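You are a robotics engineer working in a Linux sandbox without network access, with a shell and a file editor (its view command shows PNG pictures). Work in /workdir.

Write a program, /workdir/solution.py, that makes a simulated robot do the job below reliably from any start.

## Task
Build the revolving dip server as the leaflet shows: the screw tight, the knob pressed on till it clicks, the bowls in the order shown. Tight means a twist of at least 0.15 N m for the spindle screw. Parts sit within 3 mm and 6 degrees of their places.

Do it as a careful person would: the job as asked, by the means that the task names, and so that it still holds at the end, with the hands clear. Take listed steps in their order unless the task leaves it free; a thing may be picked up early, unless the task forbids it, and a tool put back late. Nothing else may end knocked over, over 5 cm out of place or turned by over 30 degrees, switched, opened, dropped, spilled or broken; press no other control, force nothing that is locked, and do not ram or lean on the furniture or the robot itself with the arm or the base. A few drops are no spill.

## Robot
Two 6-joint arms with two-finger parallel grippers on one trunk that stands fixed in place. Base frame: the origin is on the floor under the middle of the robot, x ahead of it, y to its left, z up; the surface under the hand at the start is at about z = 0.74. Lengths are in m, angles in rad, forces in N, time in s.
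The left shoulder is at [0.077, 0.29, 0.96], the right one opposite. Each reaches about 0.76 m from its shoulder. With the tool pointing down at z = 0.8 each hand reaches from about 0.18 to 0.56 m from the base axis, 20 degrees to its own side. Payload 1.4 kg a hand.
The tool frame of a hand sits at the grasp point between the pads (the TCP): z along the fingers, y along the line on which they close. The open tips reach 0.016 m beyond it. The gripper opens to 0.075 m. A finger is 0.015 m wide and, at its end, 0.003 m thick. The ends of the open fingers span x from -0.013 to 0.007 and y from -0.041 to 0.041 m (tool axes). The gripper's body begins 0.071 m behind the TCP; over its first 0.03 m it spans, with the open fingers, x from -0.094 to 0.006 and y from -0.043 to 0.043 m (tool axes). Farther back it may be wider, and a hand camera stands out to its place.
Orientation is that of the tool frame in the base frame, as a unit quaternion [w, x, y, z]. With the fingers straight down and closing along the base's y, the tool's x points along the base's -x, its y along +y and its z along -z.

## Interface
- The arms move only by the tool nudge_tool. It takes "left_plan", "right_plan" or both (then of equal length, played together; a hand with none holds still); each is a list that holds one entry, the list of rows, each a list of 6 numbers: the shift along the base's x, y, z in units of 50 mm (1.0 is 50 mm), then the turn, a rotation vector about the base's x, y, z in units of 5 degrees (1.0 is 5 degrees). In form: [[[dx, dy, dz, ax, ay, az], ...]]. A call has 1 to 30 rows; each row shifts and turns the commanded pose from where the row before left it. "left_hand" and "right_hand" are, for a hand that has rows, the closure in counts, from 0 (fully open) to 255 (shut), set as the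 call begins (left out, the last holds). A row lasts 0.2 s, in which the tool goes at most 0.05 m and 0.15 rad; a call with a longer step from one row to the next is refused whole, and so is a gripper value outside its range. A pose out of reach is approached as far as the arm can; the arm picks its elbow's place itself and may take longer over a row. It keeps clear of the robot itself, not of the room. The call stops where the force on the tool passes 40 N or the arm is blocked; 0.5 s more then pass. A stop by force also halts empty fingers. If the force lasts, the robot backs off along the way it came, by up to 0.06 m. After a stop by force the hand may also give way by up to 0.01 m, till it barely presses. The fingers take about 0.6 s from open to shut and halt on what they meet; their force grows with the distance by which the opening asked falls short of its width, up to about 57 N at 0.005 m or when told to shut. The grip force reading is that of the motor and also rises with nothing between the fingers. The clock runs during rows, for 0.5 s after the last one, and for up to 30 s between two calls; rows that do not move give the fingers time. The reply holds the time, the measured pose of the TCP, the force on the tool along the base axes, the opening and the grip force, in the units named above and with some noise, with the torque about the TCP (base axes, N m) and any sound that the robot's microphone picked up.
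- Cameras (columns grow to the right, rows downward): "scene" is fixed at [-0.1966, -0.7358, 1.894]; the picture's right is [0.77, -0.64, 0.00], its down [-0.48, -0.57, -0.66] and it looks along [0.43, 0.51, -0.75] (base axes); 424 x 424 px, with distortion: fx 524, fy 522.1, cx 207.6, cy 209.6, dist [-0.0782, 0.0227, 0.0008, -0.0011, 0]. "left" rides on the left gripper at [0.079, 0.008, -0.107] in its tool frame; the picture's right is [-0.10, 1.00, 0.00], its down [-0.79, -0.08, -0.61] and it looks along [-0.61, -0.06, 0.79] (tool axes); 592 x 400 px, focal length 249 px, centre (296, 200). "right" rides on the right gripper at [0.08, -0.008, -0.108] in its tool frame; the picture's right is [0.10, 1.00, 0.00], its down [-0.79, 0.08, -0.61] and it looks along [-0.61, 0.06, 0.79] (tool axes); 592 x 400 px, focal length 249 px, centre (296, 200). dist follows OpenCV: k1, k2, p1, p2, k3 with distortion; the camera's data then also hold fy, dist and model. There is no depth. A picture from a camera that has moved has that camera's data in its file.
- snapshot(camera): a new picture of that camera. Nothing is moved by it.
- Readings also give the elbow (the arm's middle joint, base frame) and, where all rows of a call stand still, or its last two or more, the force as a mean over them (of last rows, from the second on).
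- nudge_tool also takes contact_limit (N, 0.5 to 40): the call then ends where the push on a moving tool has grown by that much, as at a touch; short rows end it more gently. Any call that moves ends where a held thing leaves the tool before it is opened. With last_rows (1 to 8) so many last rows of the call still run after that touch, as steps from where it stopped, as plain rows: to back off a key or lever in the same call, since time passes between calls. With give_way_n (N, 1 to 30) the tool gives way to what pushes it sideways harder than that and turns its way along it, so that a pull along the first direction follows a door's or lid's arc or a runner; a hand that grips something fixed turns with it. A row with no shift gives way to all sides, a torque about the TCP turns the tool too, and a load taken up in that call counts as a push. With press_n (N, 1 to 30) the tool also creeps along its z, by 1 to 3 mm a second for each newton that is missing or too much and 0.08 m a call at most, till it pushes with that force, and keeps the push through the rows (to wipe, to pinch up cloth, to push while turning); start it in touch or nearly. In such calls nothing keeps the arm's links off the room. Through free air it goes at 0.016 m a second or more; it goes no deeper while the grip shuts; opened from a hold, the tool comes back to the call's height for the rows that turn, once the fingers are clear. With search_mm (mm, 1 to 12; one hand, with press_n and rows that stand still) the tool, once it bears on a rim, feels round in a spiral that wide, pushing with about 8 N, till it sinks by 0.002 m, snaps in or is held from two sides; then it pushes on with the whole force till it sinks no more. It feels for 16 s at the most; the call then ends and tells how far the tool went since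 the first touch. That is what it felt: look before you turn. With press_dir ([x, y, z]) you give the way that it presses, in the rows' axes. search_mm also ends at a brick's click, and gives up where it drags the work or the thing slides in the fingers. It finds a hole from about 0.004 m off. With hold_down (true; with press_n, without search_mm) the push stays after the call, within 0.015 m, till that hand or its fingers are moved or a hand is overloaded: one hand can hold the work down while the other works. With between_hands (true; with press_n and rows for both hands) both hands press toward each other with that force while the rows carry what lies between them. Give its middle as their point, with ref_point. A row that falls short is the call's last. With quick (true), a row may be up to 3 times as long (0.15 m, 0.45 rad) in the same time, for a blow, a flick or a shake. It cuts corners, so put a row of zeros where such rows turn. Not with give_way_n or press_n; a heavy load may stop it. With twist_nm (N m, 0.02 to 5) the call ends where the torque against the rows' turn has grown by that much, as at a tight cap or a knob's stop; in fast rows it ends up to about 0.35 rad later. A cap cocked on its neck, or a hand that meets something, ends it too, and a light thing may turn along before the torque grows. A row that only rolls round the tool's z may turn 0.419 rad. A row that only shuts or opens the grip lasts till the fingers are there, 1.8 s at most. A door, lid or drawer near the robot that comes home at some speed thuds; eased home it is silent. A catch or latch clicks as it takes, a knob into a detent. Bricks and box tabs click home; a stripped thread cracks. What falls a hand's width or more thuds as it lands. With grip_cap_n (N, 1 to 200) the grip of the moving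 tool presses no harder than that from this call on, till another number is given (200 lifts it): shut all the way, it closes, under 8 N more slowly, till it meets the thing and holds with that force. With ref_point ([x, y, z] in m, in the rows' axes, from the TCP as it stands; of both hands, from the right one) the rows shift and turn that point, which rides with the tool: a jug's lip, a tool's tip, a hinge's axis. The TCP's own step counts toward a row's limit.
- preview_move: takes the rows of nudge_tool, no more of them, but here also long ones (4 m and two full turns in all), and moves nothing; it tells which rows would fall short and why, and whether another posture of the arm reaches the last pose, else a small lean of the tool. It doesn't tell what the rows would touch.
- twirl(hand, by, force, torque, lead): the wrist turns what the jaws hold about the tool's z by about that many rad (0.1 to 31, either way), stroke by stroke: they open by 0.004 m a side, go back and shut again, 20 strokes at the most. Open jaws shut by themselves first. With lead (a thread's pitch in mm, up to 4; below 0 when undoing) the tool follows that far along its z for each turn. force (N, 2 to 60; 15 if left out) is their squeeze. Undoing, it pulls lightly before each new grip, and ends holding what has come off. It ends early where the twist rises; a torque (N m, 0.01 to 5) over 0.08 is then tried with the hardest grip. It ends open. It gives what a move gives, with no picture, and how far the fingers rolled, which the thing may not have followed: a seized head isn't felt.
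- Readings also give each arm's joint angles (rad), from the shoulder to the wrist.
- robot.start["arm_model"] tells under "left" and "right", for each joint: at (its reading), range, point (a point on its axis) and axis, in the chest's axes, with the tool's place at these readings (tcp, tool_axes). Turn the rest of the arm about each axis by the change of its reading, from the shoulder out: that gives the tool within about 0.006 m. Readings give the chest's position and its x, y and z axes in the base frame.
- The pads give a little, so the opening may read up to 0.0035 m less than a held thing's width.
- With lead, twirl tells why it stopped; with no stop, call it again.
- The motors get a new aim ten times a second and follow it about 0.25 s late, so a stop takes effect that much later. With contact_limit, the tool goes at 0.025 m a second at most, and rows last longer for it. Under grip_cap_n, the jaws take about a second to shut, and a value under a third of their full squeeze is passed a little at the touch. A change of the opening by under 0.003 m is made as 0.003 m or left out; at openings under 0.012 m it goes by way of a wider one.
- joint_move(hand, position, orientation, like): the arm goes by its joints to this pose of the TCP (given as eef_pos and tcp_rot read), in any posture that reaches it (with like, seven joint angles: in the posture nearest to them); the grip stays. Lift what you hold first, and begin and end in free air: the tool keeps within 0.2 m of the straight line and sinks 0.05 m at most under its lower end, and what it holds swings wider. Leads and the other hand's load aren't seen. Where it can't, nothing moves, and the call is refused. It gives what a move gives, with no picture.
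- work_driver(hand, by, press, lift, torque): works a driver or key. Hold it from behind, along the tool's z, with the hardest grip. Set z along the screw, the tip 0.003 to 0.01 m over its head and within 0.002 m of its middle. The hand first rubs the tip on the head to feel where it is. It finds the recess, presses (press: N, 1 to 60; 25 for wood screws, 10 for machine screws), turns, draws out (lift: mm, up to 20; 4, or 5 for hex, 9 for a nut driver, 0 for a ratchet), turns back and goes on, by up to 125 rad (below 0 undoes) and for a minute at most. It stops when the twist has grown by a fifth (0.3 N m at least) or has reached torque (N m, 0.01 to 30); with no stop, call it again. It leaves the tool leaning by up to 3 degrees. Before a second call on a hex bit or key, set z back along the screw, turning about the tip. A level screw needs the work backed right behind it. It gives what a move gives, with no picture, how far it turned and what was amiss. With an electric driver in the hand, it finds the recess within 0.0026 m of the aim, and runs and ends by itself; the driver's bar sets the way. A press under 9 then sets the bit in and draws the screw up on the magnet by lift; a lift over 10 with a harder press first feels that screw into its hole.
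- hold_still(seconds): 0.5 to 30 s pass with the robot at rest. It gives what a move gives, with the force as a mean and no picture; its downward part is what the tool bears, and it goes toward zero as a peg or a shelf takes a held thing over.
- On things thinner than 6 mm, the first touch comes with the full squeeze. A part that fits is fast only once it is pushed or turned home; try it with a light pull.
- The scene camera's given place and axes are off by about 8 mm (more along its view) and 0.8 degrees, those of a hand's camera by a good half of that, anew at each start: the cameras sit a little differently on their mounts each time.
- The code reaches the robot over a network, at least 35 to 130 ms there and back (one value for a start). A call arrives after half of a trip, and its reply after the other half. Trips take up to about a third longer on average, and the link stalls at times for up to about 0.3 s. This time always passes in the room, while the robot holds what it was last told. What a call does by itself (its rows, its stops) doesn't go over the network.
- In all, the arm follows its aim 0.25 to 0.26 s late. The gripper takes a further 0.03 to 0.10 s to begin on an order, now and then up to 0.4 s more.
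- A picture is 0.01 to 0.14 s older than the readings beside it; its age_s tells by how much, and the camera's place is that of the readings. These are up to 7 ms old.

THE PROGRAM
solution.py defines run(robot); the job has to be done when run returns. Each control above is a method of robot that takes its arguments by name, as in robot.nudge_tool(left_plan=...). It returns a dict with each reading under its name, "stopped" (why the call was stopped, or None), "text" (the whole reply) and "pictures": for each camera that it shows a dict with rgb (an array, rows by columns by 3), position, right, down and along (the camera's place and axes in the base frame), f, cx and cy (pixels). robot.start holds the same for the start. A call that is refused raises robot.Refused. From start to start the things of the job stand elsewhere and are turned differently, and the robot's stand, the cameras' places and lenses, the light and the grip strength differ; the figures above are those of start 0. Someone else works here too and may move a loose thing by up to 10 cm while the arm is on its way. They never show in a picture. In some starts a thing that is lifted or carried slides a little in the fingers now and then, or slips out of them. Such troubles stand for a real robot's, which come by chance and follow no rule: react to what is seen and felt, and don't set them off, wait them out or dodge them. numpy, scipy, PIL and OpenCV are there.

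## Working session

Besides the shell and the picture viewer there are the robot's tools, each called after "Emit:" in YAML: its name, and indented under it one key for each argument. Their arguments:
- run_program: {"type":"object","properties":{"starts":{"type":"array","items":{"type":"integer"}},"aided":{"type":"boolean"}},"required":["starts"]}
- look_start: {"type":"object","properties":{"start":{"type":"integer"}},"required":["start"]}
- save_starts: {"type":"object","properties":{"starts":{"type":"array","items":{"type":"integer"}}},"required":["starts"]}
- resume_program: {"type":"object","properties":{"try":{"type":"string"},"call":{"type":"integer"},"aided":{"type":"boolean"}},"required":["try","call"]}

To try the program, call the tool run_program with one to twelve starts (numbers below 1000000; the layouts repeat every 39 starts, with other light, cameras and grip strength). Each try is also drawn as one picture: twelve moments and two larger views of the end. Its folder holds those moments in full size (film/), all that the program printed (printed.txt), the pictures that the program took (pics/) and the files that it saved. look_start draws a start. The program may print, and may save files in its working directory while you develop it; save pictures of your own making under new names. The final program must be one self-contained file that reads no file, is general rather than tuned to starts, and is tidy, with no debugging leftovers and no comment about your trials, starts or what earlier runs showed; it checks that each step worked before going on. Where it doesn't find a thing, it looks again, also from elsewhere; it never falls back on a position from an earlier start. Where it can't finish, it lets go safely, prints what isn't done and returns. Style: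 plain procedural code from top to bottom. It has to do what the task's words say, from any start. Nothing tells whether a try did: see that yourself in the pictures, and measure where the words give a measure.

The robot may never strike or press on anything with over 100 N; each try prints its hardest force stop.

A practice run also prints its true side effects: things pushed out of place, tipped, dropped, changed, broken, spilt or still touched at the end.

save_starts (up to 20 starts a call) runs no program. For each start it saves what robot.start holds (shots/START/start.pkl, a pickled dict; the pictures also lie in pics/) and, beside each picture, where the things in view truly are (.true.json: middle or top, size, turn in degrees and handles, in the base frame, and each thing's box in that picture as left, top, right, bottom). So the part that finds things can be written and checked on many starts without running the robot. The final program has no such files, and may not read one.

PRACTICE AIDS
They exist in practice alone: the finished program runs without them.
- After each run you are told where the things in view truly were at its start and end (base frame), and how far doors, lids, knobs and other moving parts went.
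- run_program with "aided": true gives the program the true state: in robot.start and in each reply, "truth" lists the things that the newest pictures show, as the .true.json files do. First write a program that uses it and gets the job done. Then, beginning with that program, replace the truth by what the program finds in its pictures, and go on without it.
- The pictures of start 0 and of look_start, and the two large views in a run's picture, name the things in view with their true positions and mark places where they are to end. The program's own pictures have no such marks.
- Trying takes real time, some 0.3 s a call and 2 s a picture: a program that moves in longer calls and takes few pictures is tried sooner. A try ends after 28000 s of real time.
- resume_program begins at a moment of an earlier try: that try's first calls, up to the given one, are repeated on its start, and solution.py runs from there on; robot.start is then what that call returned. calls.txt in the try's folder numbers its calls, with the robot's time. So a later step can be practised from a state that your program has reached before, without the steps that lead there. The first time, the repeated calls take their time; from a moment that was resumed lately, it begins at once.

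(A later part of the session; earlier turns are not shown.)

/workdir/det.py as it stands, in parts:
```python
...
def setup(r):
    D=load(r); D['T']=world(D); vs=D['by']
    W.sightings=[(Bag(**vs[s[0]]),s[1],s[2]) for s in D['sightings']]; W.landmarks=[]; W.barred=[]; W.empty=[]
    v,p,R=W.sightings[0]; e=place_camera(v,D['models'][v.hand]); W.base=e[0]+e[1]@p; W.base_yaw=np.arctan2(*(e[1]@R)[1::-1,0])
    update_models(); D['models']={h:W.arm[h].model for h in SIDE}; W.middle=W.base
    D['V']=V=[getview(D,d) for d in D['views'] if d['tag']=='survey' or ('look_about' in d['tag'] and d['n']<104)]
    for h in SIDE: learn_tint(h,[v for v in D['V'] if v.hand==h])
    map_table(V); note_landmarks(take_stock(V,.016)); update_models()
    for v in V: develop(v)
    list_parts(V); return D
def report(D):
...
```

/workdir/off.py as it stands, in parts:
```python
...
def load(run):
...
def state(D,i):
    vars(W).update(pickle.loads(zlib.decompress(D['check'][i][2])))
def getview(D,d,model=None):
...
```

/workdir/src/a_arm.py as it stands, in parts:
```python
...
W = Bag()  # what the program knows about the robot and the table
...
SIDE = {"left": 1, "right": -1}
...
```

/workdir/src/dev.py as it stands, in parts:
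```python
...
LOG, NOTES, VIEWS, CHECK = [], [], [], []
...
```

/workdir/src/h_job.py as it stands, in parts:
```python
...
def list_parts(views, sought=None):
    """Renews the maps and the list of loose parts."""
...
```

```bash
cd /workdir && cat src/a_arm.py src/c_see.py src/d_cal.py
```

```text
"""Builds the revolving dip server: glides, bush, top, washer, screw, knob, bowls."""
from functools import lru_cache
from types import SimpleNamespace as Bag

import cv2
import numpy as np
from scipy.optimize import least_squares, linear_sum_assignment
from scipy.spatial.transform import Rotation

W = Bag()  # what the program knows about the robot and the table


class Unfinished(Exception):
    """A step could not be done."""


class Slipped(Unfinished):
    """The fingers of a hand have lost what they held."""


# ---------------------------------------------------------------- geometry

UP = np.array([0.0, 0.0, 1.0])
DOWN = np.diag([-1.0, 1.0, -1.0])
DEG = np.pi / 180
TABLE, MAT = 0.740, 0.749


def turn(vector):
    return cv2.Rodrigues(np.asarray(vector, float))[0]


def turn_vector(R):
    return Rotation.from_matrix(R).as_rotvec()


def rx(a):
    c, s = np.cos(a), np.sin(a)
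    return np.array([[1, 0, 0], [0, c, -s], [0, s, c]])


def ry(a):
    c, s = np.cos(a), np.sin(a)
    return np.array([[c, 0, s], [0, 1, 0], [-s, 0, c]])


def rz(a):
    c, s = np.cos(a), np.sin(a)
    return np.array([[c, -s, 0], [s, c, 0], [0, 0, 1]])


def norm(v):
    return float(np.linalg.norm(v))


def unit(v):
    return np.asarray(v, float) / max(norm(v), 1e-12)


def wrap(a, period=2 * np.pi):
    return (a + period / 2) % period - period / 2


def heading(a):
    return np.array([np.cos(a), np.sin(a), 0.0])


def at_height(p, z):
    return np.array([p[0], p[1], z])


def apart(p, q):
    return float(np.hypot(p[0] - q[0], p[1] - q[1]))


def attitude(yaw, tilt):
    """Tool axes with level jaws: the camera trails along yaw, the fingers lean forward by tilt."""
    return rz(yaw) @ ry(-tilt) @ DOWN


def angles_of(R):
    yaw = np.arctan2(-R[0, 1], R[1, 1])
    return yaw, np.arctan2(heading(yaw) @ R[:, 2], -R[2, 2])


def lean_of(R):
    """How far a part's axis leans from upright, and which way."""
    return np.arccos(np.clip(R[2, 2], -1, 1)), np.arctan2(R[1, 2], R[0, 2])


# ---------------------------------------------------------------- arm model

SIDE = {"left": 1, "right": -1}
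UPPER, FORE, BEND, WRIST, HAND, ASIDE = 0.264, 0.2522, 0.2402, 0.074, 0.166, 0.0444
JOINT_LOW = np.array([-2.0, -1.3, 0.65, -1.38, -1.35, -1.88])
JOINT_HIGH = np.array([2.0, 1.9, 2.9, 1.39, 1.35, 1.88])


def shoulder(hand):
    return np.array([0.06, 0.3 * SIDE[hand], 0.96])


def bearing(hand, p):
    d = p - shoulder(hand)
    return np.arctan2(d[1], d[0])


def forward(hand, q):
    """Tool pose at joint angles (yaw, shoulder, elbow, pitch, swing, roll)."""
    plane, fore = rz(q[0]), q[1] + q[2] - BEND
    pitch = plane @ ry(q[1] + q[2] + q[3] - np.pi)
    R = pitch @ rx(q[4]) @ rz(q[5]) @ DOWN
    wrist = [0.02 + UPPER * np.sin(q[1]) + FORE * np.sin(fore), 0, UPPER * np.cos(q[1]) + FORE * np.cos(fore)]
    return shoulder(hand) + plane @ wrist - WRIST * pitch[:, 2] + R @ [ASIDE, 0, HAND], R


def inverse(hand, p, R):
    """Joint angles for a tool pose; a stretched arm where the pose is too far."""
    w = p - R @ [ASIDE, 0, HAND] - shoulder(hand)
    yaw = np.arctan2(w[1], w[0])
    M = rz(-yaw) @ R @ DOWN
    pitch = np.arctan2(M[0, 2], M[2, 2])
    r, z = np.hypot(w[0], w[1]) - 0.02 + WRIST * np.sin(pitch), w[2] + WRIST * np.cos(pitch)
    elbow = np.arccos(np.clip((r * r + z * z - UPPER ** 2 - FORE ** 2) / (2 * UPPER * FORE), -1, 1))
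    lift = np.arctan2(r, z) - np.arctan2(FORE * np.sin(elbow), UPPER + FORE * np.cos(elbow))
    return np.array([yaw, lift, elbow + BEND, pitch + np.pi - lift - elbow - BEND,
                     -np.arcsin(np.clip(M[1, 2], -1, 1)), np.arctan2(M[1, 0], M[1, 1])])


def joint_error(q, model):
    """True less read joint angles: six offsets, and sag under the arm's weight."""
    pitch = np.sin(q[1] + q[2] + q[3] - np.pi)
    upper, fore = np.sin(q[1]) - 0.6, np.sin(q[1] + q[2] - BEND) - 0.9
    sag = model[6:10] * [upper + 0.5 * fore - 0.15 * pitch, fore - 0.3 * pitch, -pitch, -np.sin(q[4])]
    return model[:6] + np.r_[0, sag, 0]


def true_angles(hand, p, R):
    """Joint angles for a true tool pose, given the shift and lean of the arm's stand."""
    model = W.arm[hand].model
    lean = rx(model[19]) @ ry(model[20])
    return inverse(hand, shoulder(hand) + lean.T @ (p - model[16:19] - shoulder(hand)), lean.T @ R)


def motor_angles(hand, p, R):
    """What the motors must read for the tool to be truly at this pose."""
    q = true_angles(hand, p, R)
    return q - joint_error(q, W.arm[hand].model)


def slack(hand, p, R):
    """How far the nearest joint is from its limit at this pose; below zero it is out of reach."""
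    q = true_angles(hand, p, R)
    motors = q - joint_error(q, W.arm[hand].model)
    return min((motors - JOINT_LOW).min(), (JOINT_HIGH - motors).min(), q[2] - JOINT_LOW[2])


def read_angles(hand):
    a, s = W.reply[hand + "_joint angles"], SIDE[hand]
    return np.array([-s * a[0], a[1], a[3], a[4], s * (a[5] - np.pi / 2), s * a[6]])


def read_pose(hand):
    w, x, y, z = W.reply[hand + "_tcp_rot"]
    return np.array(W.reply[hand + "_eef_pos"]), Rotation.from_quat([x, y, z, w]).as_matrix()


def corrected(hand, q, p, R, model):
    """Carries a pose that was read at joint angles q over to where it truly is."""
    p0, R0 = forward(hand, q)
    p1, R1 = forward(hand, q + joint_error(q, model))
    lean = rx(model[19]) @ ry(model[20])
    return shoulder(hand) + model[16:19] + lean @ (p1 + R1 @ R0.T @ (p - p0) - shoulder(hand)), lean @ R1 @ R0.T @ R


def tool_pose(hand):
    return corrected(hand, read_angles(hand), *read_pose(hand), W.arm[hand].model)


def opening(hand):
    return W.reply[hand + "_grip_width"]


# ---------------------------------------------------------------- pictures and outlines

FINGER = np.array([[-55.1, 2.6, -39.5], [-17.1, 0.1, 3.0], [-4.8, 0, 15.9], [5.8, 0, 15.7], [5.8, 2.6, 15.7],
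                   [5.6, 7.5, -10.7], [5.5, 21.5, -43.5]]) / 1000
FINGER_ROOT = np.array([[6, 30, -62], [6, 0, -66], [-75, 0, -66]]) / 1000


def place_camera(view, model):
    """True pose of the camera in a view."""
    p, R = corrected(view.hand, view.q, *view.tool, model)
    return p + R @ (view.mount[0] + model[10:13]), R @ turn(model[13:16]) @ view.mount[1]


def look(hand):
    """Takes a picture with a hand's camera."""
    send(hand, still(1))
    picture = W.robot.snapshot(camera=hand)["pictures"][hand]
    p, R = read_pose(hand)
    axes = np.array([picture["right"], picture["down"], picture["along"]]).T
    view = Bag(hand=hand, q=read_angles(hand), tool=(p, R), width=opening(hand), rgb=picture["rgb"], f=picture["f"],
               mount=(R.T @ (picture["position"] - p), R.T @ axes),
               centre=np.array([picture["cx"] - 0.5, picture["cy"] - 0.5]))
    develop(view)
    return view


def develop(view):
    """Adds to a view its true camera pose, smoothed pictures and the mask of the hand's own parts."""
    model = W.arm[view.hand].model
    view.eye = place_camera(view, model)
    view.grip = corrected(view.hand, view.q, *view.tool, model)
    view.image = cv2.GaussianBlur(view.rgb.astype(np.float32) / 255, (0, 0), 0.6)
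    view.soft = cv2.GaussianBlur(np.sqrt(view.image), (0, 0), 1.0)
    view.hidden = np.zeros(view.rgb.shape[:2], np.uint8)
    view.hidden[275:] = 1
    for side in (-1, 1):
        points = (np.vstack([FINGER, FINGER_ROOT]) + [0, view.width / 2, 0]) * [1, side, 1]
        uv = project(view, view.grip[0] + points @ view.grip[1].T)
        for part in (uv[[0, 1, 2, 3, 4, 5, 8, 9]], uv[[0, 5, 6, 7, 8, 9]]):
            cv2.fillConvexPoly(view.hidden, cv2.convexHull(np.round(part).astype(np.int32)), 1)
    view.hidden = cv2.dilate(view.hidden, np.ones((7, 7), np.uint8))


def project(view, points, eye=None):
    p, R = view.eye if eye is None else eye
    d = (points - p) @ R
    return view.centre + view.f * d[..., :2] / np.maximum(d[..., 2:], 1e-3)


def on_plane(view, uv, z):
    """Where the rays of pixels meet a level plane."""
    xy = (np.asarray(uv, float) - view.centre) / view.f
    ray = np.concatenate([xy, np.ones_like(xy[..., :1])], -1) @ view.eye[1].T
    return view.eye[0] + ray * (z - view.eye[0][2]) / np.minimum(ray[..., 2:], -1e-3)


def sample(image, uv, method=cv2.INTER_LINEAR):
    grid = np.clip(uv, -9, 999).astype(np.float32).reshape(-1, uv.shape[-2], 2)
    out = cv2.remap(image, grid, None, method, borderMode=cv2.BORDER_REPLICATE)
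    return out.reshape(uv.shape[:-1] + image.shape[2:])


def visible(view, uv):
    height, width = view.hidden.shape
    inside = (uv[..., 0] > 2) & (uv[..., 0] < width - 3) & (uv[..., 1] > 2) & (uv[..., 1] < height - 3)
    return inside & (sample(view.hidden, uv, cv2.INTER_NEAREST) == 0)


def find_edges(image, uv, normal, polarity, reach):
    """Offset along each normal, in pixels, of the best edge nearby, and its strength."""
    s = np.arange(-reach - 1, reach + 1.01, 0.5)
    line = sample(image, uv[:, None] + s[:, None] * normal[:, None], cv2.INTER_CUBIC)
    step = (line[:, 2:] - line[:, :-2]) / np.sqrt(4 * abs(line.mean(1, keepdims=True)) + 0.01)
    strength = np.linalg.norm(step, axis=2) * (step.sum(2) * polarity[:, None] >= 0)
    s, row = s[1:-1], np.arange(len(uv))
    k = np.argmax((strength * np.exp(-0.5 * (s / reach) ** 2))[:, 1:-1], 1) + 1
    a, b, c = strength[row, k - 1], strength[row, k], strength[row, k + 1]
    return s[k] + 0.5 * np.clip(0.5 * (a - c) / np.minimum(a - 2 * b + c, -1e-9), -1, 1), b


def silhouette(view, profile, pose):
    """Corners of the outline of a convex turned body, given as circles: radius, height and, if off the axis, x and y."""
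    points = pose[0] + np.vstack([circle(r, z, 48, *centre) for r, z, *centre in profile]) @ pose[1].T
    return points[cv2.convexHull(project(view, points).astype(np.float32), returnPoints=False)[:, 0]]


def covered(uv, corners):
    """Which pixels lie inside a convex outline, or within a pixel of it."""
    along = np.roll(corners, -1, 0) - corners
    normal = np.c_[along[:, 1], -along[:, 0]] / np.maximum(np.linalg.norm(along, axis=1), 1e-9)[:, None]
    return (np.einsum("ijk,jk->ij", uv[:, None] - corners, normal) < 1).all(1)


def outline(view, shape, pose):
    """Points on the edges that a part shows at a pose, their normals in the picture, and their polarity.

    A shape has bodies (convex profiles, the foremost first) and rings (x, y, radius, z, polarity, behind):
    circles on faces that look along its axis, which the bodies hide if behind is set. It may be sunk by some depth.
    """
    corners = [silhouette(view, profile, pose) for profile in shape.bodies]
    hulls = [project(view, c) for c in corners]
    points, tangents, signs = [np.zeros((0, 3))], [np.zeros((0, 3))], [np.zeros(0)]
    for i, (c, hull) in enumerate(zip(corners, hulls)):
        length = np.r_[0, np.cumsum(np.linalg.norm(np.roll(hull, -1, 0) - hull, axis=1))]
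        s = np.linspace(0, length[-1], int(np.clip(length[-1] / 2.5, 16, 130)), endpoint=False)
        k = np.searchsorted(length, s, "right") - 1
        along = (np.roll(c, -1, 0) - c)[k]
        p = c[k] + along * ((s - length[k]) / (length[k + 1] - length[k]))[:, None]
        keep = np.ones(len(p), bool)
        for other in hulls[:i] + hulls[i + 1:]:
            keep &= ~covered(project(view, p), other)
        points.append(p[keep]), tangents.append(along[keep]), signs.append(np.full(keep.sum(), shape.polarity))
    for x, y, radius, z, polarity, behind in shape.rings:
        facing = 1 if z > 0 else -1
        if facing * ((view.eye[0] - pose[0]) @ pose[1][:, 2] - z) < 0.015:
            continue
        p = pose[0] + circle(radius, z, int(np.clip(radius * 2400, 14, 120)), x, y) @ pose[1].T
        keep = np.ones(len(p), bool)
        for hull in hulls if behind else []:
            keep &= ~covered(project(view, p), hull)
        along = facing * (np.roll(p, 1, 0) - np.roll(p, -1, 0))
        points.append(p[keep]), tangents.append(along[keep]), signs.append(np.full(keep.sum(), polarity))
    points, tangents = np.vstack(points), np.vstack(tangents)
    uv = project(view, points)
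    t = project(view, points + 0.01 * tangents) - uv
    normal = np.c_[t[:, 1], -t[:, 0]] / np.maximum(np.linalg.norm(t, axis=1), 1e-9)[:, None]
    keep = visible(view, uv) if len(uv) else np.zeros(0, bool)
    keep &= (points - pose[0]) @ pose[1][:, 2] > getattr(shape, "sunk", -1)
    return points[keep], normal[keep], np.concatenate(signs)[keep]


def edge_jacobian(view, points, normal, pivot):
    """Pixels along the normals for each m of shift and each rad of turn about the pivot."""
    d = (points - view.eye[0]) @ view.eye[1]
    pull = np.c_[normal, -(normal * d[:, :2]).sum(1) / d[:, 2]] * view.f / d[:, 2:] @ view.eye[1].T
    return np.c_[pull, np.cross(points - pivot, pull)]


def fit(view, shape, pose, doubt, reaches=(4, 3, 2, 2, 1.5)):
    """Moves a part's outline onto the picture's edges. Doubt: how far the given pose may be off, by axis."""
    p, R = pose
    prior = 1 / np.asarray(doubt, float) ** 2
    for reach in reaches:
        points, normal, polarity = outline(view, shape, (p, R))
        if len(points) < 10:
            return Bag(p=pose[0], R=pose[1], score=0.0, count=0, spread=np.asarray(doubt, float))
        offset, strength = find_edges(view.image, project(view, points), normal, polarity, reach)
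        J = edge_jacobian(view, points, normal, p)
        moved, step = np.r_[p - pose[0], turn_vector(R @ pose[1].T)], np.zeros(6)
        for scale in (reach, reach / 2, reach / 4, reach / 5):
            weight = np.clip(strength / 0.04, 0, 1) / (1 + ((offset - J @ step) / scale) ** 2) / (0.4 * reach) ** 2
            H = (J.T * weight) @ J + np.diag(prior)
            step = np.linalg.solve(H, (J.T * weight) @ offset - prior * moved)
        p, R = p + step[:3], turn(step[3:]) @ R
    agree = (abs(offset - J @ step) < 0.7) & (strength > 0.015)
    return Bag(p=p, R=R, score=float(agree.mean()), count=int(agree.sum()), spread=np.sqrt(np.diag(np.linalg.inv(H))))


def edge_match(view, shape, pose, shifts):
    """For each shift of a part, how well its outline lies on edges of the picture."""
    points, normal, polarity = outline(view, shape, pose)
    if len(points) < 10:
        return np.zeros(len(shifts))
    uv = project(view, points + shifts[:, None])
    step = sample(view.soft, uv + normal) - sample(view.soft, uv - normal)
    strength = np.linalg.norm(step, axis=2) * (step.sum(2) * polarity >= 0)
    return (np.sqrt(np.minimum(strength, 0.15)) * visible(view, uv)).mean(1)


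def lattice(span, pitch, heights=(0.0,)):
    s = np.arange(-span, span + pitch / 2, pitch)
    return np.stack(np.meshgrid(s, s, heights), -1).reshape(-1, 3)


def plan_view(view, xs, ys, z):
    """The picture laid out on a level grid, and where on it the camera sees."""
    grid = np.stack(np.broadcast_arrays(xs[:, None], ys[None, :], z), -1)
    uv = project(view, grid)
    steep = np.linalg.norm(grid - view.eye[0], axis=2) < 2.3 * (view.eye[0][2] - z)
    return sample(view.rgb, uv).astype(np.float32) + 4, visible(view, uv) & steep


# ---------------------------------------------------------------- calibration on the server base

BASE_FACE, SPINDLE_TOP = 0.021, 0.064
POCKETS = [0.070 * heading(k * np.pi / 3) for k in range(6)]
BASE_RIM = Bag(bodies=[[(0.1, 0.0), (0.1, BASE_FACE)]], rings=[], polarity=1)
BASE_POCKETS = Bag(bodies=[], rings=[(p[0], p[1], 0.0112, BASE_FACE, 1, False) for p in POCKETS], polarity=1)
BASE = Bag(bodies=BASE_RIM.bodies, rings=BASE_POCKETS.rings + [(0, 0, 0.0068, SPINDLE_TOP, -1, False)], polarity=1)

# an arm's errors in mrad and mm: six joint offsets, four sags, the camera's mount (six), the stand's shift and lean
MODEL_MEAN = np.array([0, 8, 0, 0, 0, 0, 4, 5, 9, 6, 0, 0, 0, 0, 0, 0, 0, 0, 0, -1, -12]) / 1000
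MODEL_DOUBT = np.array([15, 20, 20, 60, 25, 35, 7, 7, 9, 6, 4, 3, 4.5, 5, 5, 5, 15, 4, 5, 5, 8]) / 1000
MOUNT = slice(10, 16)


def calibrate_mount(hand, view):
    """Finds how the camera sits on the hand from the outline of the open fingers."""
    points, tangents = [], []
    for side in (-1, 1):
        corners = (FINGER + [0, view.width / 2, 0]) * [1, side, 1]
        for a, b, count in zip(corners, corners[1:], (16, 6, 5, 2, 14, 14)):
            points += [a + (b - a) * (i + 0.5) / count for i in range(count)]
            tangents += [side * 1e-4 * unit(b - a)] * count
    points, tangents = np.array(points), np.array(tangents)

    def seen(x):
        eye = view.mount[0] + x[:3], turn(x[3:]) @ view.mount[1]
        uv = project(view, points, eye)
        t = project(view, points + tangents, eye) - uv
        return uv, np.c_[t[:, 1], -t[:, 0]] / np.linalg.norm(t, axis=1)[:, None]

    shifts = lattice(0.012, 0.001, np.arange(-0.012, 0.0121, 0.002))
    uv, normal = project(view, points - shifts[:, None], view.mount), seen(np.zeros(6))[1]
    light = cv2.GaussianBlur(np.log(view.soft.sum(2) + 0.1), (0, 0), 1.1)
    contrast = np.clip(sample(light, uv + normal) - sample(light, uv - normal), -0.25, 0.25)
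    x = np.r_[shifts[contrast.sum(1).argmax()], 0, 0, 0]
    for reach in (4, 3, 2, 2):
        uv, normal = seen(x)
        offset, strength = find_edges(view.image, uv, normal, np.ones(len(uv)), reach)
        goal, weight = uv + offset[:, None] * normal, np.clip(strength / 0.1, 0, 1) / 0.4
        result = least_squares(lambda x: np.r_[((seen(x)[0] - goal) * normal).sum(1) * weight, x / MODEL_DOUBT[MOUNT]],
                               x, loss="soft_l1", x_scale=1e-3)
        x = result.x
    if np.mean((abs(offset) < 0.7) & (strength > 0.04)) < 0.7:
        return False
    arm = W.arm[hand]
    arm.mount, arm.mount_weight = x, np.linalg.cholesky(result.jac.T @ result.jac).T
    arm.model[MOUNT] = x
    develop(view)
    return True


def spot_base(view):
    """Rough place of the dark round base in a picture, or None."""
    xs, ys = np.arange(0.1, 0.85, 0.004), np.arange(-0.4, 0.5, 0.004)
    rgb, seen = plan_view(view, xs, ys, TABLE + BASE_FACE)
    if seen.sum() < 500:
        return None
    light = rgb.sum(2)
    brown = (light < 0.68 * np.percentile(light[seen], 80)) & (rgb[..., 0] > 1.1 * rgb[..., 1]) & seen
    core, collar = disc(22), disc(33, 28)
    share = average(seen, core)
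    match = average(brown, core) / (share + 0.1) - average(brown, collar) / (average(seen, collar) + 0.1)
    i, j = np.unravel_index(np.argmax(match), match.shape)
    return np.array([xs[i], ys[j], TABLE]) if match[i, j] > 0.55 else None


def fit_base(view, p, span=0.03):
    """Full pose of the empty base as this picture has it, or None."""
    shifts = lattice(span, 0.002, span * np.array([-0.7, -0.35, 0, 0.35, 0.7]))
    p = p + shifts[edge_match(view, BASE_RIM, (p, np.eye(3)), shifts).argmax()]
    rim = fit(view, BASE_RIM, (p, np.eye(3)), [0.02] * 3 + [span, span, 1e-3], (8, 6, 4, 3))
    shifts, yaws = lattice(0.006, 0.0015), np.arange(0, 60, 2) * DEG
    match = np.array([edge_match(view, BASE_POCKETS, (rim.p, rim.R @ rz(a)), shifts) for a in yaws])
    i, j = np.unravel_index(match.argmax(), match.shape)
    found = fit(view, BASE, (rim.p + shifts[j] / 2, rim.R @ rz(yaws[i])), [0.02] * 3 + [0.1] * 3, (6, 4, 3, 2, 2, 1.5))
    return found if found.score > 0.6 and found.count > 130 else None


def update_models():
    """Fits both arms' errors and the base's place to all sightings of the base and of landmarks."""
    def misfit(x):
        models, out = {"left": x[:21], "right": x[21:42]}, []
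        for view, p, R in W.sightings:
            eye = place_camera(view, models[view.hand])
            yaw = np.arctan2(*(eye[1] @ R)[1::-1, 0])
            out += [(eye[0] + eye[1] @ p - [x[42], x[43], TABLE]) / 0.001,
                    turn_vector(eye[1] @ R @ rz(wrap(yaw - x[44], np.pi / 3) - yaw)) / 0.004]
        views = {id(view): view for mark in W.landmarks for view, _, _ in mark}
        eyes = {key: place_camera(view, models[view.hand]) for key, view in views.items()}
        for mark in W.landmarks:
            rays = [(eyes[id(view)][0], eyes[id(view)][1] @ ray, z) for view, ray, z in mark]
            hits = np.array([p + d * (z - p[2]) / d[2] for p, d, z in rays])[:, :2]
            out.append((hits - hits.mean(0)).ravel() / 0.0015)
        for hand, model in models.items():
            out += [np.delete((model - MODEL_MEAN) / MODEL_DOUBT, MOUNT),
                    W.arm[hand].mount_weight @ (model[MOUNT] - W.arm[hand].mount)]
        return np.concatenate(out)

    start = np.r_[W.arm["left"].model, W.arm["right"].model, W.base[:2], W.base_yaw]
    x = least_squares(misfit, start, x_scale=0.01, max_nfev=10, loss="soft_l1", f_scale=3).x
    W.arm["left"].model, W.arm["right"].model = x[:21], x[21:42]
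    W.base, W.base_yaw = at_height(x[42:44], TABLE), x[44]


def add_sighting(view, found):
    p, R = view.eye
    W.sightings.append((view, R.T @ (found.p - p), R.T @ found.R))
    update_models()


def viewpoint(target, distance, yaw, tilt):
    """Tool pose that shows a point in the clear part of the picture, above the fingers."""
    R = attitude(yaw, tilt)
    return target - R @ (distance * np.array([-0.35, 0, 0.937]) + CAMERA), R


def overlook(hand, target, distance, veer=0.0, least_tilt=0.0):
    """Takes a picture of a point from as steeply above as the arm can, high over all things."""
    for back in (0, 0.03, -0.03, 0.06, -0.06, 0.1, 0.15, 0.2):
        aim = target - back * heading(bearing(hand, target))
        for tilt in np.arange(least_tilt, 36 * DEG, 5 * DEG):
            p, R = viewpoint(aim, distance, bearing(hand, target) + veer, tilt)
            p[2] = max(p[2], 0.89)
            if slack(hand, p, R) > 0 and p[0] > 0.17 and p[0] - 0.1 * R[0, 2] + 0.08 * R[0, 0] > 0.12:
                return look(hand) if travel(hand, p, R) else None
    return None


def find_base():
    """Begins the calibration afresh: looks about with each hand in turn till the base is seen whole."""
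    W.sightings, W.landmarks = [], []
    for arm in W.arm.values():
        arm.model = MODEL_MEAN.copy()
        arm.model[MOUNT] = arm.mount
    for x, y in ((0.46, 0.05), (0.58, 0.05), (0.36, 0.05), (0.5, 0.2), (0.5, -0.1)):
        for hand in SIDE:
            target = np.array([x, y, TABLE])
            for _ in range(2):
                view = overlook(hand, target, 0.3)
                target = spot_base(view) if view else None
                found = fit_base(view, target) if target is not None else None
                if found:
                    W.base, W.base_yaw = found.p, np.arctan2(found.R[1, 0], found.R[0, 0])
                    add_sighting(view, found)
                    return hand
                if target is None:
                    break
    raise Unfinished("the server base was not found")


def calibrate_arm(hand, stations):
    """Looks at the base from several sides to learn where the hand truly is; False if it saw too little."""
    good = 0
    for distance, veer, tilt in stations:
        view = overlook(hand, W.base + 0.02 * UP, distance, veer * DEG, tilt * DEG)
        if view is None:
            continue
        known = sum(s[0].hand == hand for s in W.sightings) > 1
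        guess = W.base if known else spot_base(view)
        found = fit_base(view, guess, 0.016 if known else 0.03) if guess is not None else None
        if found:
            add_sighting(view, found)
            good += 1
    return good > 2


def begin(robot):
    """Parks both hands and calibrates their cameras."""
    W.robot, W.reply, W.heard = robot, robot.start, []
    W.ground, W.loose, W.fitted, W.searches, W.stale = None, [], [], 0, False
    W.barred, W.empty = [], []  # stances that have failed, and places where a part was sought in vain
    W.arm = {hand: Bag(command=read_pose(hand), model=MODEL_MEAN.copy(), lag=LAG, held=None, parked=False,
                       mount=np.zeros(6), mount_weight=np.diag(1 / MODEL_DOUBT[MOUNT])) for hand in SIDE}
    for hand in SIDE:
        W.reply = robot.joint_move(hand=hand, position=robot.start[hand + "_eef_pos"], orientation=robot.start[hand + "_tcp_rot"],
                                   like=robot.start[hand + "_joint angles"])
    for hand in SIDE:
        park(hand)
    for hand in SIDE:
        for x in (0.42, 0.5, 0.36):
            view = overlook(hand, np.array([x, 0.3 * SIDE[hand], TABLE]), 0.3)
            if view and calibrate_mount(hand, view):
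                break
        else:
            raise Unfinished(f"the {hand} fingers were not made out")
```

```bash
cd /workdir && cat > det2.py <<'EOF'
from det import *
for r in sorted(os.path.basename(r) for a in sys.argv[1:] for r in glob.glob('runs/'+a)):
    D=load(r); state(D,0); n0=D['check'][0][0]; old=[(p.kind,p.p) for p in W.loose]; oldm=sorted(round(getattr(p,'merit',1),2) for p in W.loose)[:3]
    D['models']={h:W.arm[h].model for h in SIDE}
    V=[getview(D,d) for d in D['views'] if 'look_about' in d['tag'] and d['n']<=n0][-18:]
    NOTES.clear(); list_parts(V); N=NOTES[:]
    sp=sorted({' '.join(n.split()[2:4]) for n in N if 'spare' in n},key=lambda s:-float(s.split()[1]))[:3]
    print(r,len(W.loose),report(D),'old',oldm,'spare',sp,flush=True)
EOF
(timeout 550 python3 det2.py '029*' '027_start80' > v/d1.txt 2>&1 &); timeout 550 python3 det2.py '025*' '026_start1*' '027_start8[24]'; sleep 25; cat v/d1.txt
```

```text
025_start1 16 [] old [np.float64(0.76), np.float64(0.81), np.float64(0.82)] spare ['glide 0.60', 'screw 0.60', 'glide 0.55']
025_start11 16 [] old [np.float64(0.77), np.float64(0.81), np.float64(0.87)] spare ['glide 0.53', 'washer 0.52', 'washer 0.51']
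025_start26 16 ['BAD glide 0.94 e16'] old [np.float64(0.82), np.float64(0.83), np.float64(0.87)] spare ['glide 0.59', 'glide 0.57', 'glide 0.52']
025_start36 16 ['bowl 0.71 e6'] old [np.float64(0.71), np.float64(0.77), np.float64(0.81)] spare ['glide 0.62', 'bush 0.46', 'screw 0.43']
025_start7 16 ['glide 0.74 e8'] old [np.float64(0.73), np.float64(0.76), np.float64(0.82)] spare ['screw 0.50', 'screw 0.47', 'glide 0.47']
026_start15 16 ['bowl 0.58 e2'] old [np.float64(0.58), np.float64(0.81), np.float64(0.81)] spare ['screw 0.47', 'screw 0.46', 'glide 0.46']
026_start19 16 [] old [np.float64(0.81), np.float64(0.82), np.float64(0.82)] spare ['washer 0.56', 'washer 0.55', 'washer 0.54']
027_start82 16 ['BAD screw 0.99 e18', 'BAD bowl 0.95 e17', 'BAD bowl 0.95 e17', 'BAD washer 0.93 e18', 'BAD glide 0.93 e17', 'BAD bowl 0.92 e17', 'BAD bowl 0.91 e18', 'BAD glide 0.85 e16', 'BAD bowl 0.83 e17', 'BAD bush 0.74 e17'] old [np.float64(0.74), np.float64(0.75), np.float64(0.8)] spare ['glide 0.58', 'screw 0.52', 'glide 0.51']
027_start84 16 ['bush 0.65 e6'] old [np.float64(0.65), np.float64(0.76), np.float64(0.8)] spare ['glide 0.59', 'glide 0.55', 'washer 0.55']
027_start80 16 [] old [np.float64(0.77), np.float64(0.8), np.float64(0.85)] spare ['glide 0.65', 'glide 0.63', 'screw 0.54']
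029_start47 16 [] old [np.float64(0.82), np.float64(0.84), np.float64(0.84)] spare ['glide 0.56', 'bowl 0.54', 'screw 0.52']
029_start49 16 [] old [np.float64(0.8), np.float64(0.81), np.float64(0.81)] spare ['glide 0.57', 'glide 0.51', 'washer 0.49']
029_start51 16 [] old [np.float64(0.8), np.float64(0.84), np.float64(0.88)] spare ['glide 0.55', 'screw 0.52', 'glide 0.50']
029_start53 16 ['glide 0.74 e12', 'glide 0.72 e10', 'glide 0.72 e10', 'glide 0.71 e9', 'glide 0.66 e9'] old [np.float64(0.54), np.float64(0.56), np.float64(0.57)] spare ['glide 0.62', 'washer 0.52', 'glide 0.51']
029_start55 16 [] old [np.float64(0.79), np.float64(0.84), np.float64(0.86)] spare ['glide 0.57', 'screw 0.52', 'glide 0.52']
029_start57 16 ['bowl 0.73 e3'] old [np.float64(0.7), np.float64(0.73), np.float64(0.78)] spare ['screw 0.48', 'screw 0.46', 'screw 0.45']
029_start59 16 ['bowl 0.72 e4'] old [np.float64(0.72), np.float64(0.76), np.float64(0.79)] spare ['glide 0.62', 'washer 0.53', 'washer 0.52']
```

Emit:
run_program:
  starts: [53,64,67,68,70,72,73]
  aided: true

```text
start 53: the program ran to its end; ended at 1246 s after 831 calls; force stops 0; side effects: none; picture: runs/030_start53/film.png
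truly, at the start (base frame, m): server base middle [0.403, 0.096, 0.772], turned 75.0 degrees; ball glide middle [0.324, 0.517, 0.759], turned -85.0 degrees; ball glide middle [0.34, 0.449, 0.759], turned -165.0 degrees; ball glide middle [0.359, 0.397, 0.759], turned -163.0 degrees; ball glide middle [0.338, 0.345, 0.759], turned -85.0 degrees; ball glide middle [0.343, 0.288, 0.759], turned -85.0 degrees; ball glide middle [0.398, 0.289, 0.759], turned -85.0 degrees; spindle bush middle [0.362, -0.09, 0.772], turned 86.0 degrees; server top middle [0.54, 0.508, 0.765], turned 147.0 degrees; stepped washer middle [0.304, -0.158, 0.759], turned -93.0 degrees; walnut dip bowl middle [0.472, -0.272, 0.764], turned 166.0 degrees; cherry dip bowl middle [0.548, -0.294, 0.764], turned -93.0 degrees; purpleheart dip bowl middle [0.29, -0.092, 0.764], turned -78.0 degrees; oak dip bowl middle [0.308, -0.307, 0.764], turned 29.0 degrees; padauk dip bowl middle [0.552, -0.205, 0.764], turned -93.0 degrees; spindle screw middle [0.418, -0.146, 0.754], turned 54.0 degrees
truly, at the end (base frame, m): server base middle [0.403, 0.096, 0.772], turned 76.0 degrees; server top middle [0.403, 0.097, 0.791], turned 72.0 degrees; walnut dip bowl middle [0.449, 0.162, 0.796], turned 121.0 degrees; purpleheart dip bowl middle [0.328, 0.072, 0.796], turned -77.0 degrees; oak dip bowl middle [0.404, 0.016, 0.796], turned 58.0 degrees; padauk dip bowl middle [0.479, 0.072, 0.796], turned -60.0 degrees; dome knob middle [0.403, 0.097, 0.815], turned -76.0 degrees; blue tee hex key middle [0.377, -0.241, 0.797], turned -93.0 degrees; first server parts board middle [0.471, 0.413, 0.744], turned -85.0 degrees; second server parts board middle [0.428, -0.193, 0.764], turned -93.0 degrees
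The dip server is built.

start 64: the program ran to its end; ended at 1352 s after 886 calls; force stops 0; side effects: none; picture: runs/030_start64/film.png
truly, at the start (base frame, m): server base middle [0.495, -0.037, 0.772], turned -151.0 degrees; ball glide middle [0.467, 0.129, 0.759], turned -149.0 degrees; ball glide middle [0.405, 0.382, 0.759], turned 43.0 degrees; ball glide middle [0.463, 0.266, 0.759], turned 100.0 degrees; ball glide middle [0.61, 0.142, 0.759], turned -77.0 degrees; ball glide middle [0.416, 0.154, 0.759], turned 163.0 degrees; ball glide middle [0.452, 0.214, 0.759], turned -163.0 degrees; spindle bush middle [0.613, -0.229, 0.772], turned -8.0 degrees; server top middle [0.601, 0.281, 0.765], turned -85.0 degrees; stepped washer middle [0.405, -0.31, 0.759], turned -90.0 degrees; walnut dip bowl middle [0.572, -0.317, 0.764], turned -23.0 degrees; cherry dip bowl middle [0.495, -0.477, 0.764], turned -12.0 degrees; purpleheart dip bowl middle [0.683, -0.236, 0.764], turned -133.0 degrees; oak dip bowl middle [0.57, -0.435, 0.764], turned -90.0 degrees; padauk dip bowl middle [0.655, -0.369, 0.764], turned 24.0 degrees; spindle screw middle [0.44, -0.317, 0.754], turned 136.0 degrees
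truly, at the end (base frame, m): server base middle [0.429, 0.017, 0.772], turned -153.0 degrees; server top middle [0.43, 0.018, 0.791], turned -136.0 degrees; stepped washer middle [0.43, 0.018, 0.81], turned -123.0 degrees; walnut dip bowl middle [0.467, 0.089, 0.796], turned 22.0 degrees; cherry dip bowl middle [0.375, 0.075, 0.796], turned 79.0 degrees; purpleheart dip bowl middle [0.357, -0.017, 0.796], turned -89.0 degrees; oak dip bowl middle [0.44, -0.061, 0.796], turned -76.0 degrees; padauk dip bowl middle [0.508, 0.005, 0.796], turned 69.0 degrees; spindle screw middle [0.429, 0.017, 0.809], turned 108.0 degrees; dome knob middle [0.43, 0.018, 0.814], turned -55.0 degrees; blue tee hex key middle [0.482, -0.39, 0.797], turned -90.0 degrees; second server parts board middle [0.53, -0.34, 0.764], turned -90.0 degrees; first server parts board middle [0.564, 0.273, 0.744], turned -85.0 degrees
The dip server is built.

start 67: the program ran to its end; ended at 1295 s after 855 calls; force stops 0; side effects: none; picture: runs/030_start67/film.png
truly, at the start (base frame, m): server base middle [0.558, 0.036, 0.772], turned -82.0 degrees; ball glide middle [0.388, 0.459, 0.759], turned -92.0 degrees; ball glide middle [0.393, 0.414, 0.759], turned -114.0 degrees; ball glide middle [0.403, 0.345, 0.759], turned -145.0 degrees; ball glide middle [0.402, 0.277, 0.759], turned 155.0 degrees; ball glide middle [0.38, 0.229, 0.759], turned -92.0 degrees; ball glide middle [0.435, 0.224, 0.759], turned -92.0 degrees; spindle bush middle [0.375, -0.137, 0.772], turned 80.0 degrees; server top middle [0.6, 0.324, 0.765], turned -2.0 degrees; stepped washer middle [0.405, -0.21, 0.759], turned -90.0 degrees; walnut dip bowl middle [0.57, -0.245, 0.764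], turned -90.0 degrees; cherry dip bowl middle [0.603, -0.333, 0.764], turned 19.0 degrees; purpleheart dip bowl middle [0.664, -0.149, 0.764], turned 157.0 degrees; oak dip bowl middle [0.423, -0.362, 0.764], turned 21.0 degrees; padauk dip bowl middle [0.655, -0.245, 0.764], turned -90.0 degrees; spindle screw middle [0.482, -0.221, 0.754], turned -143.0 degrees
truly, at the end (base frame, m): server base middle [0.423, 0.058, 0.772], turned -52.0 degrees; server top middle [0.423, 0.059, 0.791], turned -31.0 degrees; stepped washer middle [0.424, 0.058, 0.81], turned -73.0 degrees; walnut dip bowl middle [0.415, 0.139, 0.796], turned 26.0 degrees; cherry dip bowl middle [0.345, 0.077, 0.796], turned 35.0 degrees; purpleheart dip bowl middle [0.383, -0.009, 0.796], turned -174.0 degrees; oak dip bowl middle [0.476, -0.001, 0.796], turned 92.0 degrees; padauk dip bowl middle [0.497, 0.091, 0.796], turned -30.0 degrees; spindle screw middle [0.423, 0.058, 0.809], turned 3.0 degrees; dome knob middle [0.423, 0.059, 0.815], turned -105.0 degrees; blue tee hex key middle [0.482, -0.29, 0.797], turned -90.0 degrees; first server parts board middle [0.522, 0.339, 0.744], turned -92.0 degrees; second server parts board middle [0.53, -0.24, 0.764], turned -90.0 degrees
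The dip server is built.

start 68: the program ran to its end; ended at 1373 s after 923 calls; force stops 0; side effects: none; picture: runs/030_start68/film.png
truly, at the start (base frame, m): server base middle [0.553, 0.048, 0.772], turned -95.0 degrees; ball glide middle [0.528, 0.228, 0.759], turned -172.0 degrees; ball glide middle [0.414, 0.427, 0.759], turned -6.0 degrees; ball glide middle [0.396, 0.355, 0.759], turned -91.0 degrees; ball glide middle [0.676, 0.261, 0.759], turned -146.0 degrees; ball glide middle [0.381, 0.254, 0.759], turned -91.0 degrees; ball glide middle [0.457, 0.216, 0.759], turned -124.0 degrees; spindle bush middle [0.446, -0.106, 0.772], turned 26.0 degrees; server top middle [0.607, 0.452, 0.765], turned 122.0 degrees; stepped washer middle [0.405, -0.21, 0.759], turned -90.0 degrees; walnut dip bowl middle [0.475, -0.179, 0.764], turned -158.0 degrees; cherry dip bowl middle [0.393, -0.35, 0.764], turned 166.0 degrees; purpleheart dip bowl middle [0.473, -0.374, 0.764], turned 15.0 degrees; oak dip bowl middle [0.57, -0.335, 0.764], turned -90.0 degrees; padauk dip bowl middle [0.644, -0.326, 0.764], turned -5.0 degrees; spindle screw middle [0.436, -0.281, 0.754], turned 97.0 degrees
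truly, at the end (base frame, m): server base middle [0.422, 0.049, 0.772], turned -75.0 degrees; server top middle [0.422, 0.049, 0.791], turned 79.0 degrees; stepped washer middle [0.422, 0.049, 0.81], turned -100.0 degrees; walnut dip bowl middle [0.461, 0.119, 0.796], turned -148.0 degrees; cherry dip bowl middle [0.367, 0.108, 0.796], turned -134.0 degrees; purpleheart dip bowl middle [0.349, 0.015, 0.796], turned 89.0 degrees; oak dip bowl middle [0.431, -0.03, 0.796], turned -78.0 degrees; padauk dip bowl middle [0.499, 0.033, 0.796], turned -21.0 degrees; spindle screw middle [0.422, 0.049, 0.809], turned -35.0 degrees; dome knob middle [0.422, 0.049, 0.815], turned -60.0 degrees; blue tee hex key middle [0.482, -0.29, 0.797], turned -90.0 degrees; first server parts board middle [0.534, 0.352, 0.744], turned -91.0 degrees; second server parts board middle [0.53, -0.24, 0.764], turned -90.0 degrees
The dip server is built.

start 70: the program ran to its end; ended at 1312 s after 889 calls; force stops 0; side effects: none; picture: runs/030_start70/film.png
truly, at the start (base frame, m): server base middle [0.453, 0.054, 0.772], turned -20.0 degrees; ball glide middle [0.303, 0.486, 0.759], turned -92.0 degrees; ball glide middle [0.316, 0.426, 0.759], turned -99.0 degrees; ball glide middle [0.3, 0.371, 0.759], turned -92.0 degrees; ball glide middle [0.509, 0.26, 0.759], turned -29.0 degrees; ball glide middle [0.291, 0.233, 0.759], turned 133.0 degrees; ball glide middle [0.388, 0.267, 0.759], turned 134.0 degrees; spindle bush middle [0.28, -0.322, 0.772], turned 83.0 degrees; server top middle [0.503, 0.463, 0.765], turned 139.0 degrees; stepped washer middle [0.305, -0.21, 0.759], turned -90.0 degrees; walnut dip bowl middle [0.459, -0.219, 0.764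], turned -84.0 degrees; cherry dip bowl middle [0.584, -0.365, 0.764], turned -25.0 degrees; purpleheart dip bowl middle [0.585, -0.128, 0.764], turned 143.0 degrees; oak dip bowl middle [0.407, -0.367, 0.764], turned 179.0 degrees; padauk dip bowl middle [0.543, -0.22, 0.764], turned 76.0 degrees; spindle screw middle [0.517, -0.289, 0.754], turned -44.0 degrees
truly, at the end (base frame, m): server base middle [0.411, 0.048, 0.772], turned -13.0 degrees; server top middle [0.411, 0.048, 0.791], turned 92.0 degrees; stepped washer middle [0.411, 0.048, 0.81], turned -74.0 degrees; walnut dip bowl middle [0.431, 0.125, 0.796], turned 7.0 degrees; cherry dip bowl middle [0.344, 0.093, 0.796], turned 20.0 degrees; purpleheart dip bowl middle [0.348, -0.001, 0.796], turned 173.0 degrees; oak dip bowl middle [0.439, -0.026, 0.796], turned 149.0 degrees; padauk dip bowl middle [0.49, 0.051, 0.796], turned 136.0 degrees; spindle screw middle [0.411, 0.048, 0.809], turned -40.0 degrees; dome knob middle [0.411, 0.048, 0.814], turned -62.0 degrees; blue tee hex key middle [0.382, -0.29, 0.797], turned -90.0 degrees; first server parts board middle [0.438, 0.367, 0.744], turned -92.0 degrees; second server parts board middle [0.43, -0.24, 0.764], turned -90.0 degrees; finishing pyramid middle [0.519, 0.757, 0.9], turned 90.0 degrees
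The dip server is built.

start 72: the program ran to its end; ended at 1258 s after 842 calls; force stops 0; side effects: none; picture: runs/030_start72/film.png
truly, at the start (base frame, m): server base middle [0.452, 0.114, 0.772], turned -70.0 degrees; ball glide middle [0.263, 0.53, 0.759], turned 26.0 degrees; ball glide middle [0.25, 0.437, 0.759], turned 71.0 degrees; ball glide middle [0.234, 0.397, 0.759], turned -89.0 degrees; ball glide middle [0.247, 0.324, 0.759], turned 68.0 degrees; ball glide middle [0.245, 0.271, 0.759], turned 179.0 degrees; ball glide middle [0.29, 0.28, 0.759], turned -89.0 degrees; spindle bush middle [0.286, -0.057, 0.772], turned 146.0 degrees; server top middle [0.489, 0.462, 0.765], turned 95.0 degrees; stepped washer middle [0.266, -0.16, 0.759], turned -92.0 degrees; walnut dip bowl middle [0.43, -0.201, 0.764], turned -92.0 degrees; cherry dip bowl middle [0.263, -0.29, 0.764], turned -56.0 degrees; purpleheart dip bowl middle [0.539, -0.066, 0.764], turned -97.0 degrees; oak dip bowl middle [0.392, -0.329, 0.764], turned -158.0 degrees; padauk dip bowl middle [0.501, -0.274, 0.764], turned -96.0 degrees; spindle screw middle [0.336, -0.132, 0.754], turned 118.0 degrees
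truly, at the end (base frame, m): server base middle [0.393, 0.06, 0.772], turned -64.0 degrees; server top middle [0.394, 0.061, 0.791], turned 50.0 degrees; stepped washer middle [0.394, 0.06, 0.81], turned -66.0 degrees; walnut dip bowl middle [0.462, 0.103, 0.796], turned 47.0 degrees; cherry dip bowl middle [0.374, 0.138, 0.796], turned -49.0 degrees; purpleheart dip bowl middle [0.313, 0.066, 0.796], turned -70.0 degrees; oak dip bowl middle [0.363, -0.013, 0.796], turned -113.0 degrees; padauk dip bowl middle [0.455, 0.01, 0.796], turned -51.0 degrees; spindle screw middle [0.393, 0.06, 0.809], turned 86.0 degrees; dome knob middle [0.394, 0.061, 0.815], turned 48.0 degrees; blue tee hex key middle [0.341, -0.244, 0.797], turned -89.0 degrees; first server parts board middle [0.372, 0.399, 0.744], turned -89.0 degrees; second server parts board middle [0.39, -0.195, 0.764], turned -92.0 degrees; finishing pyramid middle [0.469, 0.807, 0.9], turned 90.0 degrees
The dip server is built.

start 73: the program ran to its end; ended at 1240 s after 828 calls; force stops 0; side effects: none; picture: runs/030_start73/film.png
truly, at the start (base frame, m): server base middle [0.589, -0.037, 0.772], turned 73.0 degrees; ball glide middle [0.411, 0.37, 0.759], turned 88.0 degrees; ball glide middle [0.373, 0.323, 0.759], turned 44.0 degrees; ball glide middle [0.392, 0.25, 0.759], turned -90.0 degrees; ball glide middle [0.392, 0.192, 0.759], turned -90.0 degrees; ball glide middle [0.5, 0.136, 0.759], turned 170.0 degrees; ball glide middle [0.568, 0.128, 0.759], turned 101.0 degrees; spindle bush middle [0.445, -0.239, 0.772], turned -120.0 degrees; server top middle [0.603, 0.334, 0.765], turned -15.0 degrees; stepped washer middle [0.405, -0.31, 0.759], turned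 -90.0 degrees; walnut dip bowl middle [0.57, -0.345, 0.764], turned -90.0 degrees; cherry dip bowl middle [0.655, -0.435, 0.764], turned -90.0 degrees; purpleheart dip bowl middle [0.672, -0.21, 0.764], turned -113.0 degrees; oak dip bowl middle [0.559, -0.476, 0.764], turned -105.0 degrees; padauk dip bowl middle [0.655, -0.345, 0.764], turned -90.0 degrees; spindle screw middle [0.427, -0.423, 0.754], turned -94.0 degrees
truly, at the end (base frame, m): server base middle [0.418, 0.004, 0.772], turned 56.0 degrees; server top middle [0.419, 0.004, 0.791], turned -60.0 degrees; stepped washer middle [0.419, 0.004, 0.81], turned -51.0 degrees; walnut dip bowl middle [0.451, 0.078, 0.796], turned -29.0 degrees; cherry dip bowl middle [0.359, 0.057, 0.796], turned -61.0 degrees; purpleheart dip bowl middle [0.35, -0.036, 0.796], turned -84.0 degrees; oak dip bowl middle [0.437, -0.074, 0.796], turned -77.0 degrees; padauk dip bowl middle [0.498, -0.004, 0.796], turned -60.0 degrees; spindle screw middle [0.418, 0.004, 0.809], turned 67.0 degrees; dome knob middle [0.419, 0.004, 0.815], turned -125.0 degrees; blue tee hex key middle [0.482, -0.39, 0.797], turned -90.0 degrees; second server parts board middle [0.53, -0.34, 0.764], turned -90.0 degrees; first server parts board middle [0.53, 0.25, 0.744], turned -90.0 degrees; workshop drawing middle [0.39, 0.78, 0.88], its own corners [[0.478, 0.686, 0.88], [0.449, 0.894, 0.88], [0.302, 0.874, 0.88], [0.331, 0.666, 0.88]], 100% lying open
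The dip server is built.
```

```bash
cd /workdir && N=60 python3 rep.py '030*'; python3 bias.py '030*'
```

```text
030_start53 | The dip server is built. | [831] 92s strokes ['30', '32', '32', '32'] 6.17 snap
     388:retry washer; 393:stage screw 
030_start64 | The dip server is built. | [886] 89s strokes ['82', '39', '42', '47'] 5.91 snap
     119:dragged [0.4153 0.0195 0.74 ] [0.4159 0.0147 0; 436:stage screw 
030_start67 | The dip server is built. | [855] 89s strokes ['39', '39', '42', '43'] 6.27 snap
     116:dragged [0.4229 0.0565 0.74 ] [0.4266 0.0473 0; 411:retry washer; 416:stage screw 
030_start68 | The dip server is built. | [923] 122s strokes ['174', '93', '52', '19'] 5.79 snap
     116:dragged [0.4146 0.0513 0.74 ] [0.4194 0.0444 0; 416:refind screw NONE; 416:SEARCH screw; 474:stage screw; 498:stage screw 
030_start70 | The dip server is built. | [889] 102s strokes ['174', '58', '73', '19'] 5.75 snap
     117:dragged [0.416 0.0502 0.74 ] [0.4155 0.0507 0.; 429:retry washer; 434:stage screw; 693:retry knob; 877:retry bowl 
030_start72 | The dip server is built. | [842] 94s strokes ['174', '97', '54', '17'] 5.80 snap
     115:dragged [0.3977 0.06 0.74 ] [0.3973 0.065 0.74; 443:NOT IN screw 
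030_start73 | The dip server is built. | [828] 85s strokes ['175', '174', '85', '29'] 5.65 snap
     117:dragged [0.4259 0.0058 0.74 ] [0.4329 0.0035 0; 314:retry glide; 424:stage screw 
('bowl', '0-10') 5 true-believed [1.1 0.7] sd [1.3 0.8] | in 5 along 0.0 | out along [] across [] slide 
('bowl', '15-25') 11 true-believed [1.1 0.3] sd [0.5 0.6] | in 11 along -0.6 | out along [] across [] slide 
('bowl', '30+') 20 true-believed [0.5 0.2] sd [1.1 0.5] | in 18 along -0.8 | out along [0.8 0.8] across [ 0.  -0.8] slide [4.8 0. ]
('glide', '0-10') 30 true-believed [0.4 0. ] sd [0.8 0.5] | in 30 along 0.3 | out along [] across [] slide 
('glide', '15-25') 11 true-believed [-0.1  0. ] sd [0.9 0.3] | in 11 along -0.6 | out along [] across [] slide 
('glide', '30+') 2 true-believed [0.1 0.8] sd [1.6 0.1] | in 2 along -0.1 | out along [] across [] slide 
('screw', '30+') 5 true-believed [ 0.1 -0. ] sd [0.6 0.2] | in 4 along -0.9 | out along [0.8] across [-0.8] slide [9.9 0.1]
('screw', 'neg') 3 true-believed [-0.6  0.8] sd [0.3 0.9] | in 3 along 0.5 | out along [] across [] slide 
('washer', '15-25') 9 true-believed [ 0.9 -0.2] sd [1.7 0.5] | in 3 along -1.0 | out along [ 2.2 -2.6 -0.7  1.3 -3.5 -1.3] across [ 0.1 -1.5  0.7  0.1  0.1  0.1] slide [1.3 0.3]
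```

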